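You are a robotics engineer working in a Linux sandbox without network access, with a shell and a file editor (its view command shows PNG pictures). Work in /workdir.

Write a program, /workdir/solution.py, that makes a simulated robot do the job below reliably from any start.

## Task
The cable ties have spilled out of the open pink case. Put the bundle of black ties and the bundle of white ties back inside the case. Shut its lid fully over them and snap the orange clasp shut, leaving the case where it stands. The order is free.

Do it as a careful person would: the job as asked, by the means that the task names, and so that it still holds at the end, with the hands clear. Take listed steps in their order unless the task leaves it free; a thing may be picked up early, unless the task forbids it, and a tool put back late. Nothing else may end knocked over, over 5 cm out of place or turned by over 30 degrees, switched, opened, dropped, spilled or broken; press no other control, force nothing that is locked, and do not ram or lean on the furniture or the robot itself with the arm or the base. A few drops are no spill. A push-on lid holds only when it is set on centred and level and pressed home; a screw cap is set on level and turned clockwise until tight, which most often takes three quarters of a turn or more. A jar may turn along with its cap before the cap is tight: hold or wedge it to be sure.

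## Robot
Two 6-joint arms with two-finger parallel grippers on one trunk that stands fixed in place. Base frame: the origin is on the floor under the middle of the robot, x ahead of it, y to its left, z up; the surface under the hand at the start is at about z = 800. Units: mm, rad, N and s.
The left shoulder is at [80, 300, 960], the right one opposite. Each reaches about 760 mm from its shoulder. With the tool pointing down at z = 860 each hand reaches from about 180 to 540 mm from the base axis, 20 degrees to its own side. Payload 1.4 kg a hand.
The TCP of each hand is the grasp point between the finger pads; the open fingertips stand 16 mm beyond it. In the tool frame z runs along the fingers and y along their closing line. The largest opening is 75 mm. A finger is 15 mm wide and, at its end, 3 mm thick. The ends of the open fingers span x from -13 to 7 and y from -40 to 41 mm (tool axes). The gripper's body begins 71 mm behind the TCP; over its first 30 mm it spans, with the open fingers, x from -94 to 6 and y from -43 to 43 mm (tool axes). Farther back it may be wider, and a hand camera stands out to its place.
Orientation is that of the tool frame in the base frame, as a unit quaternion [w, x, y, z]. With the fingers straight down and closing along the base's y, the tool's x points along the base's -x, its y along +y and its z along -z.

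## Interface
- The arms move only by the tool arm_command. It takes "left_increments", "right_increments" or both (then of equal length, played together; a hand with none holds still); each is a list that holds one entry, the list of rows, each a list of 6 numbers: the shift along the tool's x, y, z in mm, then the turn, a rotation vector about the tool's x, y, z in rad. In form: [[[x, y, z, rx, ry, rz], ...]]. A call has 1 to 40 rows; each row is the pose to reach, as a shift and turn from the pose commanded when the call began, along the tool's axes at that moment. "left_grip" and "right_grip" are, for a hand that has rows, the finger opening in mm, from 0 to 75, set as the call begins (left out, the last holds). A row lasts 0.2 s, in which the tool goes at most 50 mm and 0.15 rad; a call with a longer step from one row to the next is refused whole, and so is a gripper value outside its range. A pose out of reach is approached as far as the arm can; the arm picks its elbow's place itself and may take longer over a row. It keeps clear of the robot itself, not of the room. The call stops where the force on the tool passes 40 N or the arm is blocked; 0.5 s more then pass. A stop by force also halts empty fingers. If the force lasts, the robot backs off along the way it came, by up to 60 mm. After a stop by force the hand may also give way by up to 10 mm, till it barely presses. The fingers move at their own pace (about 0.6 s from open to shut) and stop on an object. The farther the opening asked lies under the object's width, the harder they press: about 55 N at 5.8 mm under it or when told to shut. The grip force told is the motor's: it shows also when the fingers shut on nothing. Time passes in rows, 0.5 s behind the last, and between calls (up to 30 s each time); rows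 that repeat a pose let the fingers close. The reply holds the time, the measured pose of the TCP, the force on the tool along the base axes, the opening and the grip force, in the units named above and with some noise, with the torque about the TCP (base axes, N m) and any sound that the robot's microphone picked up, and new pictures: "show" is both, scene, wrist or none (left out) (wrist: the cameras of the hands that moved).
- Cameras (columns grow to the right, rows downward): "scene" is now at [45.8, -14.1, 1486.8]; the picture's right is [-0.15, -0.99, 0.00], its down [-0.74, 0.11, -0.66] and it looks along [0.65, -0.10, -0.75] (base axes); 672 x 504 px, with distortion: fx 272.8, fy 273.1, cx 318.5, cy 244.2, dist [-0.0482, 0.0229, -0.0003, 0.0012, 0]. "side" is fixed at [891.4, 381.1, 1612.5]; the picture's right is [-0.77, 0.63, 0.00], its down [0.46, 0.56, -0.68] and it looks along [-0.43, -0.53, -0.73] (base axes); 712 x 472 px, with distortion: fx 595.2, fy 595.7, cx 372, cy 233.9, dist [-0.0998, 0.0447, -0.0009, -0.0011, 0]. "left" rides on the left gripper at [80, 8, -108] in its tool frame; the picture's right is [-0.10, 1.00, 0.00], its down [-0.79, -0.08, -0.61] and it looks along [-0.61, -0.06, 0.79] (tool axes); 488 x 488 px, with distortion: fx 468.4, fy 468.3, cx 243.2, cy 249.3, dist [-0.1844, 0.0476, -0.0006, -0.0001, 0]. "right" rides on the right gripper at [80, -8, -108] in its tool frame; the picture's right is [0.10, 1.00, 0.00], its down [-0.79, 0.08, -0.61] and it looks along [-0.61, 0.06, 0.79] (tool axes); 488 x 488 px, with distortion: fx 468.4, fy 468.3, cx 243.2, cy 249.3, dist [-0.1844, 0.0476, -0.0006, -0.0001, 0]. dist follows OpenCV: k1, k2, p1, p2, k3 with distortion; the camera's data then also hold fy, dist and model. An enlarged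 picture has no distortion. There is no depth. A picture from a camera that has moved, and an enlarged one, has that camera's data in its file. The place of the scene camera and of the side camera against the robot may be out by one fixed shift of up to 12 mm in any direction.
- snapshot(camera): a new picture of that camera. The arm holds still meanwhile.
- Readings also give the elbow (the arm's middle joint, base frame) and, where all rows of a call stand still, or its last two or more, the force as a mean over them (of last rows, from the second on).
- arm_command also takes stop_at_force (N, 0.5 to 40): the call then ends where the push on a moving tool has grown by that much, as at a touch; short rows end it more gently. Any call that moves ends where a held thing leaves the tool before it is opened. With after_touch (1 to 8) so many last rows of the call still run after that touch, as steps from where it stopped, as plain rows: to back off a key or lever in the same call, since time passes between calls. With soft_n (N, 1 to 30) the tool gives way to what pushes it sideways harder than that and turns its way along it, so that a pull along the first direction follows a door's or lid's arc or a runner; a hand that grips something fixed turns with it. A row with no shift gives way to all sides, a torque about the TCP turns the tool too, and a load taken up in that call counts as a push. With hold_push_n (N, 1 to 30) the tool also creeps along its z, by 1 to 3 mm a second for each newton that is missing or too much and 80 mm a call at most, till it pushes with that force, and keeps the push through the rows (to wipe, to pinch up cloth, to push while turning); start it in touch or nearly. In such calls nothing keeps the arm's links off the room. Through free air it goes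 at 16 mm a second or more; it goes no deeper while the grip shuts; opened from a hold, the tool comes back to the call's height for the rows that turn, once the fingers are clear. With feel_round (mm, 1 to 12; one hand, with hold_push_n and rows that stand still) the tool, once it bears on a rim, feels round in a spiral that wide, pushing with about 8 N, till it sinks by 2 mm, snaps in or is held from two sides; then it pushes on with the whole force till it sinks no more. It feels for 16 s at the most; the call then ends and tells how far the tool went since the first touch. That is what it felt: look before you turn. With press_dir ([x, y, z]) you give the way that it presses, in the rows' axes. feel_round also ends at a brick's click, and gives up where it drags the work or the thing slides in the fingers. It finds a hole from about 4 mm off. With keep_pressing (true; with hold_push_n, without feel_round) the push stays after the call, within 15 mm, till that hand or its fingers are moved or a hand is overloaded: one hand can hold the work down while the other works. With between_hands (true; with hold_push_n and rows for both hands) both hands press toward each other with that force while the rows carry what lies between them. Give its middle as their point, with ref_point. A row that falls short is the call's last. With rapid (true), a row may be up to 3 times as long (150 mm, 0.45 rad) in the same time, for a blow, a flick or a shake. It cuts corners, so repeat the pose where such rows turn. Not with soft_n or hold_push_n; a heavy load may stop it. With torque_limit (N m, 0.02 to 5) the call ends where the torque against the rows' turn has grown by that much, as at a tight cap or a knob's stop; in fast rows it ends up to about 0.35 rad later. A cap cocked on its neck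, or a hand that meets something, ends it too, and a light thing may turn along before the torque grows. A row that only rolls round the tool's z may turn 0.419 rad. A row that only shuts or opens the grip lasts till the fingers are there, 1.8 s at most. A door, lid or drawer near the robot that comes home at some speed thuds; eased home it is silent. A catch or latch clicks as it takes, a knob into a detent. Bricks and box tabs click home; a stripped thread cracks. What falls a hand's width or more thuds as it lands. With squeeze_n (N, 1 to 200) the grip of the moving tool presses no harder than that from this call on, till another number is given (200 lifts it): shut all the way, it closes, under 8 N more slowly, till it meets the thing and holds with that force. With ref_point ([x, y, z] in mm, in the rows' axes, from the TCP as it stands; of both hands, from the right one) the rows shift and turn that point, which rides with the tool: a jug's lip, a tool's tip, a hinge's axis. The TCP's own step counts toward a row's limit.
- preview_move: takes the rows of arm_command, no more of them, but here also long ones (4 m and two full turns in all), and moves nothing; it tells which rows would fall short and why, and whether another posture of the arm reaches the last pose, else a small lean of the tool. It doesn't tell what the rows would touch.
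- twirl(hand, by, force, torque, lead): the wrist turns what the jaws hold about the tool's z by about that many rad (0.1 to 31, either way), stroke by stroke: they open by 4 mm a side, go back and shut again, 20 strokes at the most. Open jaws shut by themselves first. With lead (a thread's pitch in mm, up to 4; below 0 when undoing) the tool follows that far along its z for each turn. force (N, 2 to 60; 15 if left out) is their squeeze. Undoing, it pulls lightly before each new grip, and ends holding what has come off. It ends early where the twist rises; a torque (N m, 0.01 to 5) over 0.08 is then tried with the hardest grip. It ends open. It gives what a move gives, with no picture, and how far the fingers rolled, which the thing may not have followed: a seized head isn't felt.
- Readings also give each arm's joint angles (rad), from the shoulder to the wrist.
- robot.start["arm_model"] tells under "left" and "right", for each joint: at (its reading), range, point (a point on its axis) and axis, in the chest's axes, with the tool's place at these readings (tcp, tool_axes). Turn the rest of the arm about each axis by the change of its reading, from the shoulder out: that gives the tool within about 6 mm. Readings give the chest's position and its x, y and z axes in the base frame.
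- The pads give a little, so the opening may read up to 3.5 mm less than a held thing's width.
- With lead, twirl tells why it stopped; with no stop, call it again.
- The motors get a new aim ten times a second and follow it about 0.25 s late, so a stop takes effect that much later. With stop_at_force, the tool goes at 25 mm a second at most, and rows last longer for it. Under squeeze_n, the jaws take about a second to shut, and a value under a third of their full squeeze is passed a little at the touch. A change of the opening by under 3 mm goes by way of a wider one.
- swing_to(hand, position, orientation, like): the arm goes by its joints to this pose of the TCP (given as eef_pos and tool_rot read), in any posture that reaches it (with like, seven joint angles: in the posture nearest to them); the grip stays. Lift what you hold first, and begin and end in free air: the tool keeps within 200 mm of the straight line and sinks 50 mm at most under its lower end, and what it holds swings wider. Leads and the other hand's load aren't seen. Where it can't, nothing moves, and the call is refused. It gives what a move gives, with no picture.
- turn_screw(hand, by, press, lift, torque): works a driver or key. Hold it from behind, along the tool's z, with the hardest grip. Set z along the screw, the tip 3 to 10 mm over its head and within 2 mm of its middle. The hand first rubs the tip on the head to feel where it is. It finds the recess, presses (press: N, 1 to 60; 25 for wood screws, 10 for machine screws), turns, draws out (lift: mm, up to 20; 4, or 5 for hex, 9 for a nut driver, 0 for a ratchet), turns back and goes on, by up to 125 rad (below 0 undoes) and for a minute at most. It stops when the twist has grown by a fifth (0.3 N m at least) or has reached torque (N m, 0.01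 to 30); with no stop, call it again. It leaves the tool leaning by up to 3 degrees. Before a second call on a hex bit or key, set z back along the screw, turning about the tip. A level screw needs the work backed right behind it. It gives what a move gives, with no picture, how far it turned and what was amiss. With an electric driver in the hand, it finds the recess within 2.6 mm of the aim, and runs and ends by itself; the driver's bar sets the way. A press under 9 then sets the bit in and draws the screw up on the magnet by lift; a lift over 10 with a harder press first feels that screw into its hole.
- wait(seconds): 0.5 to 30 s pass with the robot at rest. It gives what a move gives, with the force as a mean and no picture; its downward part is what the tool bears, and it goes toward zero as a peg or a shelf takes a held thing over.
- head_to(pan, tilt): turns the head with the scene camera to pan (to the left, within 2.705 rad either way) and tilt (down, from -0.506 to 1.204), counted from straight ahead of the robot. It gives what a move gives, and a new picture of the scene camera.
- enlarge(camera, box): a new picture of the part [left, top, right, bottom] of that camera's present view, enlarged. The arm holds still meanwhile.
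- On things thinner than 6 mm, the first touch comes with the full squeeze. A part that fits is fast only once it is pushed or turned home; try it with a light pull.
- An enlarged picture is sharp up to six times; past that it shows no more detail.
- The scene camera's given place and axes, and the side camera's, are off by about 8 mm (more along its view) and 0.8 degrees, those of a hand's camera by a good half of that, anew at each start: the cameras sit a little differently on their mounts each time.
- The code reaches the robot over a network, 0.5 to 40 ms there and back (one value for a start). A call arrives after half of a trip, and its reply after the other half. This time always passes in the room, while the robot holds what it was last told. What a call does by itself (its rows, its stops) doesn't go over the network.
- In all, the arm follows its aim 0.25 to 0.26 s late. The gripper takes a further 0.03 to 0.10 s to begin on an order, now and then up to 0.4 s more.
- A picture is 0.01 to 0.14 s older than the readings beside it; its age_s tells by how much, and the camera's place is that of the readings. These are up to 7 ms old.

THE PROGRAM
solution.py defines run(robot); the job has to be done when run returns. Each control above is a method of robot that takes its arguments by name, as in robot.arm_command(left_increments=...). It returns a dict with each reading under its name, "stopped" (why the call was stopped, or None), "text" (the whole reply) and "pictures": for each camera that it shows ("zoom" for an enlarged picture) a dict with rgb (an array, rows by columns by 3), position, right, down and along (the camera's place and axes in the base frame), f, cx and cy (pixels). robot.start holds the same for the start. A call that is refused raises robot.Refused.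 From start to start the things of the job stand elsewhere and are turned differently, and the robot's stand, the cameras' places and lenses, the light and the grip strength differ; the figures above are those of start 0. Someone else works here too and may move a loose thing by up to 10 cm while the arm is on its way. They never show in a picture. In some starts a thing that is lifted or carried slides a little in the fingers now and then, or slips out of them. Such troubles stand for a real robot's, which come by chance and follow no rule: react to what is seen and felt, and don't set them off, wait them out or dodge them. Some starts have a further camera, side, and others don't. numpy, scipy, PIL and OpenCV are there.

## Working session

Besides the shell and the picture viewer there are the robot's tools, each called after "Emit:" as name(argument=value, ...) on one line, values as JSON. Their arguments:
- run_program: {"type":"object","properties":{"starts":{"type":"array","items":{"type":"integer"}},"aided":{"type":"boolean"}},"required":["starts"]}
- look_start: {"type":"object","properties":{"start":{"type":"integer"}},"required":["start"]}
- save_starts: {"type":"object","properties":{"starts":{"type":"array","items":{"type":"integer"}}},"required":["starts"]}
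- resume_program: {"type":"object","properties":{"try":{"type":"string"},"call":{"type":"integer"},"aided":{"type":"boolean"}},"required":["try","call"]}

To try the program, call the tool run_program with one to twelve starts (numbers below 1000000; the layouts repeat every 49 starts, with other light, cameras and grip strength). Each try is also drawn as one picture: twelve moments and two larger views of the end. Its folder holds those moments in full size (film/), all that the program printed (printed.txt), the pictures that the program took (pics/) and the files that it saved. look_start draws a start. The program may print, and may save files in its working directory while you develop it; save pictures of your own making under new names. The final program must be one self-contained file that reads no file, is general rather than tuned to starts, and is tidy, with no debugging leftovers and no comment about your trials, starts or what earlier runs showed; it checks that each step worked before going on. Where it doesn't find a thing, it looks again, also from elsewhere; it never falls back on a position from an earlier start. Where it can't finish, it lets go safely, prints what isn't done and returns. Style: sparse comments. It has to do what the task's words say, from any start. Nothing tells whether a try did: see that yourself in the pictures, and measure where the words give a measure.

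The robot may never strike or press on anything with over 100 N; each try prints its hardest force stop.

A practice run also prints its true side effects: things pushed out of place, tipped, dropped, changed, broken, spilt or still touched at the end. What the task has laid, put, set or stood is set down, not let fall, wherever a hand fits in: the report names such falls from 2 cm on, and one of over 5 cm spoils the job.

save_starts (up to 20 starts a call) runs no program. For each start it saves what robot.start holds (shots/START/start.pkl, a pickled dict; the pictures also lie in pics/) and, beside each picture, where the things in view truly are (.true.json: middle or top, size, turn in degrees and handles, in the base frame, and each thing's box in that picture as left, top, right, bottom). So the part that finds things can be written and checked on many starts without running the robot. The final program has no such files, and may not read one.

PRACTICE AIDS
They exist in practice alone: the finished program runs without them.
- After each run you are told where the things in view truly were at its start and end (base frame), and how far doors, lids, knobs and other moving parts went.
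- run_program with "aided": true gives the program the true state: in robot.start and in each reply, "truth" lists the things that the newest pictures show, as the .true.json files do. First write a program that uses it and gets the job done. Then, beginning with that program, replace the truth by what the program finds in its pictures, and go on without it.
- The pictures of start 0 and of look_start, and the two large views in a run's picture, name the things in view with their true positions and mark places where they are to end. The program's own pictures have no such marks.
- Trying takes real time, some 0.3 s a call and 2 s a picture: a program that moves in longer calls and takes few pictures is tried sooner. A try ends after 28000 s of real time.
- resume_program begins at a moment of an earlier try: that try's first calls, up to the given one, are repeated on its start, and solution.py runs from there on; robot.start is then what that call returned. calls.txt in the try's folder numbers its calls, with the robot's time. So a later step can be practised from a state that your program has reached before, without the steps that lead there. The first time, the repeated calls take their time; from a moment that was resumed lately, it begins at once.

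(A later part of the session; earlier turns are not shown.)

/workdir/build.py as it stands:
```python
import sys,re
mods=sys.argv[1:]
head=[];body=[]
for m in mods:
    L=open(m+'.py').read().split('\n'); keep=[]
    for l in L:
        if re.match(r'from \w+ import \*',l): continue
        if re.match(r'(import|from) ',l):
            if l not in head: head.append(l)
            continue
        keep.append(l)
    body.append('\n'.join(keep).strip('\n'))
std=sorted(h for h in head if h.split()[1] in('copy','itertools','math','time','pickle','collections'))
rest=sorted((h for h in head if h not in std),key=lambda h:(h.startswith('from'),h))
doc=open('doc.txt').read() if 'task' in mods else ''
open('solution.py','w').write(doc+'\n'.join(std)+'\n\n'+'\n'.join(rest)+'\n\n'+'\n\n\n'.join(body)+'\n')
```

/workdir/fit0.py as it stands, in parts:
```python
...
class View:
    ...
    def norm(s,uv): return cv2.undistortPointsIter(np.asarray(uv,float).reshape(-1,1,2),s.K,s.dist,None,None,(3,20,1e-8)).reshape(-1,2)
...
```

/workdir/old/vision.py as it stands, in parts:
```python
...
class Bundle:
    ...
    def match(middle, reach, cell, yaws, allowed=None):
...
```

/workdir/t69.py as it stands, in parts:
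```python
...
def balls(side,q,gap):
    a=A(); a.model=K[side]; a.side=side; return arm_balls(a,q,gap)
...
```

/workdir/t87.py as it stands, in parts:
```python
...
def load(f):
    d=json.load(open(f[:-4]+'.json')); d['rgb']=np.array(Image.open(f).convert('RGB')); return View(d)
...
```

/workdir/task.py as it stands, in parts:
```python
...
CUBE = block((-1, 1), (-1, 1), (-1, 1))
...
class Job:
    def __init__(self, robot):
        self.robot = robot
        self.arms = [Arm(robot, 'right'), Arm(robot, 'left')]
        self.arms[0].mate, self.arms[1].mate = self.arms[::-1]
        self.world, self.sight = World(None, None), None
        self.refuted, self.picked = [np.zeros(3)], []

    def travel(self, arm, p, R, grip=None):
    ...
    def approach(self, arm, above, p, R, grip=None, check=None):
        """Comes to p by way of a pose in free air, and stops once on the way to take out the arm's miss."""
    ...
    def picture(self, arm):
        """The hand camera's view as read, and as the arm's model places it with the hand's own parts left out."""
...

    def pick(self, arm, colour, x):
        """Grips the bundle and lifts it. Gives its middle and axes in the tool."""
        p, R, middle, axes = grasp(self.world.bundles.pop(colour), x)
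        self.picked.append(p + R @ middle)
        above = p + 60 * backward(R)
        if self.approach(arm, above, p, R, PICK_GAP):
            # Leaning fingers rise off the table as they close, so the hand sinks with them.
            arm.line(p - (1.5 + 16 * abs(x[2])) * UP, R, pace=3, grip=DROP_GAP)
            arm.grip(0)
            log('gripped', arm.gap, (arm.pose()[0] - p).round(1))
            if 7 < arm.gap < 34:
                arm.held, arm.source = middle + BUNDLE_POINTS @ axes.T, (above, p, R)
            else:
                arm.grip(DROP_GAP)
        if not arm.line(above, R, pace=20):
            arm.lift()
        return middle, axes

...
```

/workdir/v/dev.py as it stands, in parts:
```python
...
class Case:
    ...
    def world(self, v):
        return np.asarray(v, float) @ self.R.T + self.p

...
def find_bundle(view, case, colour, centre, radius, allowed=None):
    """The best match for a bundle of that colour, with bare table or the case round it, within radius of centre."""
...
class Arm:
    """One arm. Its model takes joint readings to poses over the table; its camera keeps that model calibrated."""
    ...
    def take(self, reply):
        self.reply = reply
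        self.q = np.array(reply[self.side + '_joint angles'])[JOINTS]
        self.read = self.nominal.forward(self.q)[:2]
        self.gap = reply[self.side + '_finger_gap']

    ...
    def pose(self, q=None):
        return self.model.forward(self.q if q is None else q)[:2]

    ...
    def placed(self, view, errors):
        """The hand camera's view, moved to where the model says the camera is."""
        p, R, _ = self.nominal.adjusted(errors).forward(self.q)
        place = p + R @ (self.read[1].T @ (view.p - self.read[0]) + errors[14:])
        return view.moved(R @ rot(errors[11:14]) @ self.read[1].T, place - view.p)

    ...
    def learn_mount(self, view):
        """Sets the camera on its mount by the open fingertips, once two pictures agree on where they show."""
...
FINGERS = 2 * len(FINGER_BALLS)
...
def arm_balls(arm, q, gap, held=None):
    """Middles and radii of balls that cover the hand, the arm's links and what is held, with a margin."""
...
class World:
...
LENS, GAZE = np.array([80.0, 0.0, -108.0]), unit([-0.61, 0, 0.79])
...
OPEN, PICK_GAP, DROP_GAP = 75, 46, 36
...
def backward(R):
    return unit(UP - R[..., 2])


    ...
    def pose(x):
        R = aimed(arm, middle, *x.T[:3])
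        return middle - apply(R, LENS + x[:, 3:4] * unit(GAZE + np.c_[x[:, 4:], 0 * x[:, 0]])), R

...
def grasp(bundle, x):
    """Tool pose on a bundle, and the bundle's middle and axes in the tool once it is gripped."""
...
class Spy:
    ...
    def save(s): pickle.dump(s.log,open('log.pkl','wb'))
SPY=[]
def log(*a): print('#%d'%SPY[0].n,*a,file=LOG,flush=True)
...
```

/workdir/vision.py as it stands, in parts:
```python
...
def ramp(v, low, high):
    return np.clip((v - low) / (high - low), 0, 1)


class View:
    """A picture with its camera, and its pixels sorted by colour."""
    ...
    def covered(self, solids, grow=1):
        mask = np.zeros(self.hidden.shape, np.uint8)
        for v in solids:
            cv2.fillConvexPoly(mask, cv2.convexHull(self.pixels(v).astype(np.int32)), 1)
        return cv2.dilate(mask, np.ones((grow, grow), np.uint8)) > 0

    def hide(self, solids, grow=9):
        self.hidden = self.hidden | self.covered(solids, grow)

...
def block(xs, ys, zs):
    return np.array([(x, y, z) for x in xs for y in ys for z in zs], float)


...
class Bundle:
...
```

View /workdir/v/pic.png

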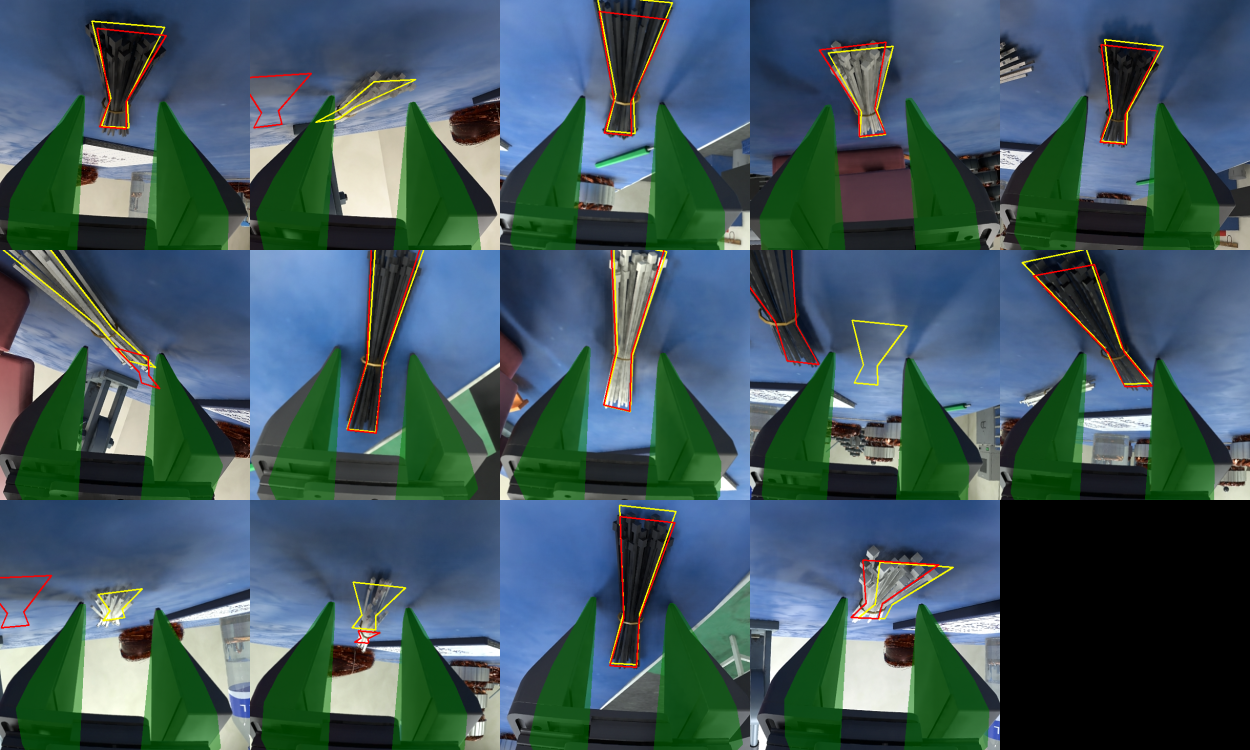

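```bash
cd /workdir && cat > t99.py <<'E'
# collects in-hand pictures with the expected place of the bundle
import sys,glob,pickle,re,numpy as np,cv2
import task,arm as A
from task import *
A.log=lambda *a:None
out=[]
for d in sorted(glob.glob('runs/03[3-8]_start*')+glob.glob('runs/04[2379]_start*')+glob.glob('runs/052_start*')):
    try: L=pickle.load(open(d+'/log.pkl','rb')); txt=open(d+'/log.txt').read().split('\n')
    except Exception: continue
    class Rb: start=L[0][2]
    arms={s:Arm(Rb,s) for s in('left','right')}
    lays={}; x=colour=None
    for l in txt:
        if m:=re.match(r'#\d+ look for (\w+)',l): colour=m.group(1)
        if m:=re.match(r'#\d+ exact \[(.*?)\]',l): x=np.array(m.group(1).split(),float)
        if (m:=re.match(r'#(\d+) lay .*INHAND \[(.*?)\]',l)) and x is not None: lays[int(m.group(1))]=colour,x,np.array(m.group(2).split(),float)
    for i,(n,kw,o) in enumerate(L):
        if n=='snapshot' and kw['camera'] in arms:
            a=arms[kw['camera']]
            if a.mounted and i not in lays: continue
            a.take(L[i-1][2]); raw=View(o['pictures'][a.side]); a.learn_mount(raw)
            if i in lays:
                colour,x,e=lays[i]; _,_,middle,axes=grasp(Bundle([0,0,0],0),x)
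                v=a.placed(raw,a.errors); balls,radii=arm_balls(a,a.q,a.gap)
                v.hide(np.split((balls[:FINGERS, None] + CUBE * radii[:FINGERS, None, None] * 0.6).reshape(-1, 3), 2),5)
                p,R=a.pose()
                out.append(dict(name=d[5:]+'#%d'%i,pic=o['pictures'][a.side],p=v.p,R=v.R,hidden=np.packbits(v.hidden),colour=colour,x=x,e=e,middle=p+R@middle,axes=R@axes))
pickle.dump(out,open('v/inhand.pkl','wb')); print(len(out))
E
python3 t99.py && cat > t100.py <<'E'
import pickle,numpy as np,cv2,sys
from PIL import Image
from vision import *
np.set_printoptions(suppress=True,linewidth=200,precision=2)
def likeness(view,colour):
    like = ramp(view.redness, -0.13, -0.08) * ramp(view.yellowness, 0.2, 0.1) * ramp(view.blueness, 0.19, 0.11)
    if colour == 'black': return like*ramp(view.redness, 0.16, 0.105) * ramp(view.light, 0.85, 0.6)
    return like*ramp(view.redness, 0.075, 0.045) * ramp(view.light, 0.85, 1.15)
HALVES=[np.r_[block((0,),(-5,5),(-5,5)),block((e,),(-11,11),(-6,6))] for e in(-69.5,69.5)]
R_=[];ims=[]
for d in pickle.load(open('v/inhand.pkl','rb')):
    v=View(d['pic']); v.p,v.R=d['p'],d['R']; v.hidden=np.unpackbits(d['hidden']).reshape(488,488)>0
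    like=likeness(v,d['colour']); ev=np.where(like>0.5,1,-1.0*(v.blue|v.warm))*~v.hidden
    S=d['x'][0]+np.arange(-72,73,6.0); S=np.r_[0,S]
    M=[v.covered([d['middle']+(h+[s,0,0])@d['axes'].T for h in HALVES]) for s in S]
    sc=np.array([ev[m].sum() for m in M]); k=sc.argmax()
    R_.append((S[k],sc[k],sc[0],M[k].sum()))
    if abs(S[k])>14 or abs(d['e'][0])>30:
        print(d['name'],d['colour'],d['x'][:4],'true',d['e'],'est %d'%S[k],'score',sc[k],'at0',sc[0],'area',M[k].sum(),M[0].sum())
        im=d['pic']['rgb'].copy()
        for m,c in((M[0],(255,255,0)),(M[k],(255,0,0))): cv2.drawContours(im,cv2.findContours(m.astype(np.uint8),0,1)[0],-1,c,2)
        im=cv2.resize(im,(220,220),interpolation=cv2.INTER_AREA); cv2.putText(im,d['name'].replace('start',''),(3,212),0,.45,(0,255,0),1); ims.append(im)
R_=np.array(R_); print(len(R_),np.percentile(R_[:,0],[2,10,50,90,98]),np.percentile(R_[:,1]/R_[:,3],[0,2,10,50]))
ims=ims[:18]; ims+=[0*ims[0]]*(-len(ims)%6)
Image.fromarray(np.vstack([np.hstack(ims[i:i+6]) for i in range(0,len(ims),6)])).save('v/pic.png')
E
python3 t100.py
```

```text
173
033_start31#46 white [-47.01  -0.86   0.06   0.06] true [-20.   3. -19.] est 24 score 231.0 at0 -224.0 area 3151 4471
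033_start35#43 white [-14.35  -0.8    0.     0.13] true [-4. -9. -3.] est 57 score -4589.0 at0 -15825.0 area 11375 21571
033_start38#39 black [ 0.21 -0.45  0.02  0.01] true [11.  2.  5.] est 18 score 9706.0 at0 5940.0 area 19022 24052
033_start40#23 black [11.61  0.35 -0.    0.  ] true [-4. -8.  2.] est 41 score 5520.0 at0 -1268.0 area 22564 22154
033_start46#46 white [ 0.14 -0.52 -0.03 -0.01] true [62. 10.  6.] est 72 score 1862.0 at0 -12409.0 area 6723 21222
033_start48#113 white [-0.13 -0.58 -0.08 -0.3 ] true [ 9. 11.  2.] est 23 score 5115.0 at0 -3400.0 area 13776 21736
033_start5#25 black [-0.93  0.39 -0.11  0.01] true [-8. -2.  1.] est 17 score 14057.0 at0 11902.0 area 21676 21327
034_start1#83 white [14.95 -0.59 -0.25 -0.45] true [ 1.  4. -4.] est -15 score 9079.0 at0 8264.0 area 21184 23087
034_start48#56 white [-17.12  -0.8   -0.25  -0.45] true [-1. 12. -5.] est 18 score -647.0 at0 -3040.0 area 8300 11995
037_start16#23 black [-3.8  -0.83 -0.07 -0.04] true [10. 14.  4.] est 32 score 108.0 at0 -5073.0 area 6989 13725
037_start16#74 white [-0.93 -0.83 -0.13 -0.26] true [ 10. -19.  -2.] est 23 score 168.0 at0 -4384.0 area 9867 17237
037_start3#47 white [-17.38  -0.79  -0.11  -0.09] true [-6.  4. -4.] est 24 score 615.0 at0 -1342.0 area 6259 9916
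037_start6#72 white [ 0.32  0.79  0.   -0.3 ] true [  2.  -1. -15.] est -17 score -1060.0 at0 -7179.0 area 12379 19024
037_start8#48 white [-5.01 -0.75  0.   -0.01] true [-4.  2. -2.] est 18 score -30.0 at0 -3234.0 area 10600 16083
038_start17#40 black [-3.99 -0.75 -0.02  0.01] true [-5.  5. -8.] est 14 score 4226.0 at0 1542.0 area 11842 16082
038_start34#49 white [-1.19 -0.84 -0.23 -0.11] true [ 8. -1.  5.] est 16 score -452.0 at0 -3500.0 area 9714 14208
038_start36#23 black [-12.86  -0.79  -0.     0.17] true [ 7.  5. -2.] est 17 score -2239.0 at0 -6193.0 area 10126 14652
038_start36#55 white [12.71  0.74  0.    0.19] true [-5.  7.  3.] est -17 score 1509.0 at0 -647.0 area 9086 12842
038_start41#51 white [-26.35  -0.86  -0.17   0.32] true [-0. 15. -6.] est 15 score 1973.0 at0 1449.0 area 5212 6796
038_start60#60 white [0.65 0.82 0.01 0.2 ] true [-6. -8. 13.] est -17 score 47.0 at0 -2886.0 area 10463 15927
042_start11#69 white [-0.66  0.82 -0.    0.18] true [ -0. -17.  16.] est -18 score 1296.0 at0 -855.0 area 9131 13940
042_start21#76 white [ 0.82  0.84 -0.21  0.1 ] true [-11.  12.   2.] est -23 score 2889.0 at0 150.0 area 8784 14365
042_start31#53 white [-47.66  -0.83   0.19  -0.01] true [  1. -13.  22.] est 24 score -258.0 at0 -741.0 area 3530 4962
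042_start36#22 black [-6.24 -0.83  0.06  0.06] true [ 5.  4. -1.] est 17 score -2505.0 at0 -7032.0 area 10963 16557
042_start36#55 white [12.49  0.75 -0.    0.08] true [-6.  7. -1.] est -17 score 671.0 at0 -2519.0 area 9305 13228
043_start25#23 black [-0.12  0.58 -0.    0.03] true [ 4.  4. -2.] est -18 score 5611.0 at0 733.0 area 12801 18337
043_start33#81 white [-47.87  -0.91  -0.24   0.  ] true [-1.  5.  4.] est 24 score -924.0 at0 -2511.0 area 3468 4969
043_start43#72 white [43.21  0.82  0.    0.19] true [-19.   6.  17.] est -16 score 1254.0 at0 328.0 area 4679 6092
043_start44#24 black [ 3.12 -0.41  0.03 -0.01] true [12.  7.  5.] est 15 score 10645.0 at0 8770.0 area 19642 23726
047_start64#22 black [ 3.06 -0.24 -0.   -0.01] true [-44.  -8.  -7.] est -50 score 10148.0 at0 5903.0 area 15421 21088
047_start69#51 white [41.21 -0.66 -0.22 -0.23] true [ 14. -22.   2.] est -24 score 4210.0 at0 3991.0 area 17503 20716
047_start82#53 white [33.72 -0.82 -0.25 -0.45] true [  0. -11.   9.] est 81 score -562.0 at0 -10806.0 area 6598 33714
047_start87#22 black [-8.67 -0.66  0.    0.03] true [4. 2. 7.] est 15 score 3475.0 at0 -228.0 area 11875 16355
049_start106#65 white [ 3.3  -0.76  0.    0.  ] true [-4.  0. -1.] est 15 score -505.0 at0 -4516.0 area 13628 19825
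049_start108#47 white [-0.71 -0.75  0.   -0.  ] true [-1.  3.  0.] est -66 score -347.0 at0 -699.0 area 25317 17624
052_start1001#56 white [42.07  0.84 -0.25  0.34] true [87. -6. -0.] est -29 score -1738.0 at0 -2465.0 area 4020 6391
052_start1002#24 black [-8.75 -0.57 -0.05  0.03] true [-1.  3. -5.] est 15 score 6392.0 at0 2687.0 area 13132 17566
052_start1003#23 black [-1.49 -0.57  0.    0.11] true [13.  3.  4.] est 16 score 8354.0 at0 3388.0 area 14129 19497
052_start1008#51 white [32.57  0.49 -0.16  0.05] true [-3. -7.  2.] est -27 score 6314.0 at0 5190.0 area 13228 17158
052_start1012#47 white [-27.09  -0.86  -0.25  -0.31] true [ 3.  6. -0.] est 26 score 896.0 at0 -1408.0 area 5375 8606
052_start1014#45 white [-7.79 -0.82 -0.18 -0.19] true [ 9. -0.  6.] est 16 score 2023.0 at0 -795.0 area 10013 14426
052_start1019#22 black [-2.1  -0.75  0.   -0.01] true [  0.  -0. -10.] est 15 score -662.0 at0 -4510.0 area 11219 15927
173 [-26.27 -12.79   5.24  17.02  37.47] [-0.43 -0.23 -0.02  0.41]
```

View /workdir/v/pic.png

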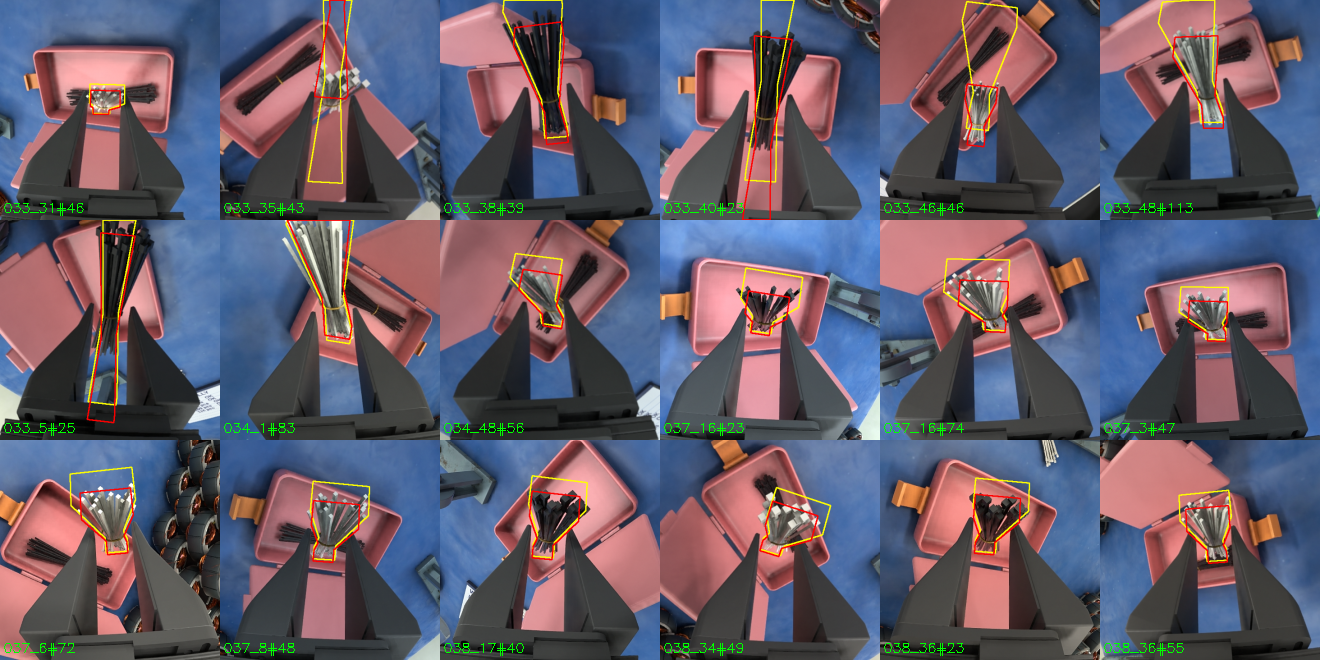

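```bash
cd /workdir && cut -c1-190 runs/053_start1013/log.txt | tail -16; echo; cut -c1-190 runs/053_start31/log.txt | tail -32; grep -n "" runs/053_start1013/calls.txt | sed -n 1,3p
```

```text
#67 plan_look right  4.9
#70 look case 680 1.0 [-1.6 -1.3  0. ] [109.9  70.9] gaze -0.69
#70 inside black [  2.7 -15.    9. ] -1 0.59 TRUE [  2. -16.  10.] yaw -1 tilt 0
#70 inside white [ 50.7 -64.1   6. ] 15 0.17 TRUE [-76. 134.   6.] yaw 53 tilt 0
#70 plan_carry right [30.45 -0.81 -0.25 -0.45  3.11  0.04  5.16 20.53  2.58  0.    0.03  0.37  0.33] 18.9
#73 look for white [-0.3 -5.9  0. ] 0.61
#73 exact [30.53 -0.8  -0.25 -0.45  0.25  0.18 -0.17 21.82  0.   -0.   -0.    0.38  0.4 ] 17.9
#91 gripped 26.2 [4.6 3.3 2.5]
#95 look case 360 0.64 [13.7 13.6  0. ] [110.8  66.1] gaze -0.74
#95 lay [ 0.54 22.94  0.04 -0.    0.01  0.53  0.47] 3.0094234045138184 INHAND [ 7. -2.  7.] yaw 1 tilt 69
#98 in place 0.072
#103 release 25.3 [1.8 0.7 3.3] INHAND [ 7. -8. -0.] yaw 3 tilt 25
#105 plan_look right  6.0
#108 look case 652 1.0 [ 0.5 -1.8  0. ] [106.7  70.7] gaze -0.84
#108 inside black [  2.6 -18.    9. ] 1 0.63 TRUE [  0. -19.  10.] yaw 1 tilt 0
#108 inside white [ 0.8 28.5  9. ] 8 0.75 TRUE [-2. 27. 10.] yaw 9 tilt 0

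#43 survey white [579.91 228.93 806.  ] 0.91
#43 plan_carry right [17.55 -0.57 -0.04 -0.32 -0.1   0.31  2.12 -6.48  0.66 -0.1  -0.01  0.    0.22] 9.1
#46 look for black [4.2 5.6 0. ] 0.88
#46 exact [ 17.55  -0.59  -0.01  -0.32  -0.1    0.23  -0.1  -15.25   0.    -0.04  -0.03  -0.03   0.2 ] 7.3
#70 gripped 24.9 [-1.1  2.2  3.2]
#74 look case 356 0.67 [ 2.6 -3.3  0. ] [109.3  69. ] gaze -0.8
#74 lay [ -0.1  -17.54   0.    -0.    -0.    -0.08   0.17] 0.8231315136919888 INHAND [ 14. -13.  17.] yaw -1 tilt 42
#77 in place 0.107
#83 release 24.8 [-0.1 -1.   2. ] INHAND [ -8. -26.  -3.] yaw 0 tilt 4
#85 plan_look right  2.9
#88 look case 832 1.0 [ 0.1 -0.5  0. ] [98.  70.1] gaze -0.74
#88 inside black [ -1.9 -15.3   9. ] 1 0.8 TRUE [ -3. -17.  10.] yaw 1 tilt 0
#88 inside white [-93.7  54.8   6. ] 62 0.12 TRUE [ 98. 258.   6.] yaw 7 tilt 0
#88 plan_carry right [-47.2   -0.82   0.13   0.04   0.02   0.36   3.56  21.36   2.96   0.06   0.05  -0.01   0.17] 11.5
#91 look for white [2.  7.5 0. ] 0.82
#91 exact [-44.41  -0.84   0.22   0.    -0.06   0.33   0.65  20.97   0.31   0.     0.03  -0.03   0.28] 10.6
#120 gripped 26.2 [2.9 2.6 1.9]
#122    !! stopped in row 7 (right hand): the held thing left the tool; the commanded pose is now the measured one {}
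#125 survey black [ 749.84 -289.59  806.  ] 0.21
#125 survey white [538.   196.42 806.  ] 0.84
#125 plan_carry right [-22.91  -0.73  -0.08  -0.03  -0.67   0.2    1.93  22.94   1.57  -0.02   0.     0.43   0.23] 9.2
#128 look for white [7.  5.1 0. ] 0.69
#128 exact [-23.93  -0.75  -0.01   0.02  -0.05   0.15   0.85  21.85   0.     0.02   0.     0.23   0.23] 6.8
#167 gripped 11.2 [-0.5  2.7  2.4]
#171 look case 732 1.0 [ 0.1 -0.2  0. ] [97.8 70.3] gaze -0.78
#171 lay [-0.16 22.77  0.   -0.    0.    0.23  0.28] 2.023578802841068 INHAND [ -2. -12.  28.] yaw -2 tilt 66
#174 in place 0.005
#180 release 11.1 [-0.2  0.9  1.7] INHAND [-16. -28.  13.] yaw -1 tilt 78
#182 plan_look right  3.3
#185 look case 772 1.0 [ 0.1 -1.   0. ] [98.1 69.7] gaze -0.74
#185 inside black [ -2.2 -15.4   9. ] 1 0.81 TRUE [ -3. -17.  10.] yaw 1 tilt 0
#185 inside white [-0.8 25.4  9. ] 0 0.83 TRUE [-12.  25.  17.] yaw 0 tilt 90
1:1 3.9 s arm_command
2:2 7.2 s arm_command
3:3 8.3 s head_to
```

```bash
cd /workdir && python3 - <<'E'
def sub(f,a,b):
    s=open(f).read(); assert s.count(a)==1,(f,a,s.count(a)); open(f,'w').write(s.replace(a,b))
sub('task.py','''        self.refuted, self.picked = [np.zeros(3)], []
''','''        self.refuted, self.picked, self.doubted = [np.zeros(3)], [], set()
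''')
sub('task.py','''    def pick(self, arm, colour, x):
        """Grips the bundle and lifts it. Gives its middle and axes in the tool."""
        p, R, middle, axes = grasp(self.world.bundles.pop(colour), x)
        self.picked.append(p + R @ middle)
        above = p + 60 * backward(R)
        if self.approach(arm, above, p, R, PICK_GAP):
''','''    def bundle_in_place(self, arm, colour, old):
        """A last look from just over the bundle. The view may be a poor one, so it does not object twice running."""
        new = find_bundle(self.picture(arm)[1], self.world.case, colour, old.p, 90)
        log('bundle in place', colour, ((new.p - old.p) @ old.R).round(), round(new.score, 2), (arm.pose()[1] @ GAZE)[2].round(2), SPY[0].bundle(colour))
        there = colour in self.doubted or new.score > 0.4 and np.linalg.norm(new.p - old.p) < 25
        self.doubted = set() if there else {colour}
        return there

    def pick(self, arm, colour, x):
        """Grips the bundle and lifts it. Gives its middle and axes in the tool."""
        bundle = self.world.bundles.pop(colour)
        p, R, middle, axes = grasp(bundle, x)
        self.picked.append(p + R @ middle)
        above = p + 60 * backward(R)
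        if self.approach(arm, above, p, R, PICK_GAP, lambda: self.bundle_in_place(arm, colour, bundle)):
''')
E
python3 build.py kin vision arm world plan task spy2 exp10 && cp solution.py v/dev.py; cat sm.py | head -30
```

```text
import sys,glob,re,os
for d in sorted(glob.glob(f'runs/{sys.argv[1]}_start*'),key=os.path.getmtime):
    if not os.path.exists(d+'/log.txt'): continue
    out=[]
    for l in open(d+'/log.txt'):
        w=l.split()
        if w[1]=='gripped': out.append('G%.0f'%float(w[2]))
        elif w[1]=='exact': out.append('c%.0f'%float(w[-1]))
        elif w[1]=='after': out.append(w[2])
        elif w[1]=='release': out.append('R')
        elif w[1]=='in' and float(w[3])>0.06: out.append('inplace'+w[3])
        elif w[1]=='look' and w[2]=='case' and 'None' in l: out.append('nofit'+w[0])
        elif w[1]=='look' and w[2]=='for' and float(w[-1])<0.55: out.append('?')
        elif w[1]=='lid': out.append('lid%.0f'%float(w[2]))
        elif w[1]=='share': out.append('share'+w[2]+w[3][0]+('!' if w[4]=='None' else ''))
        elif w[1]=='hook': out.append('h(%s,%.1f)'%(w[-2],float(w[-1])))
        elif w[1]=='clasp' and w[2]!='in': out.append('cl%.0f'%float(w[3]))
        elif w[1]=='clasp': out.append('S%.0f'%float(w[4]))
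        elif w[1]=='slide': out.append('sl')
        elif w[1]=='!!': out.append('['+w[0]+(' '.join(w[2:14]) if w[2]!='None' else ' '.join(w[3:])[:60].replace("{'heard': ",'').strip("}'"))+']')
    print(d[5:],' '.join(out),open(d+'/printed.txt').read().strip()[:60] if os.path.exists(d+'/printed.txt') else '')
```

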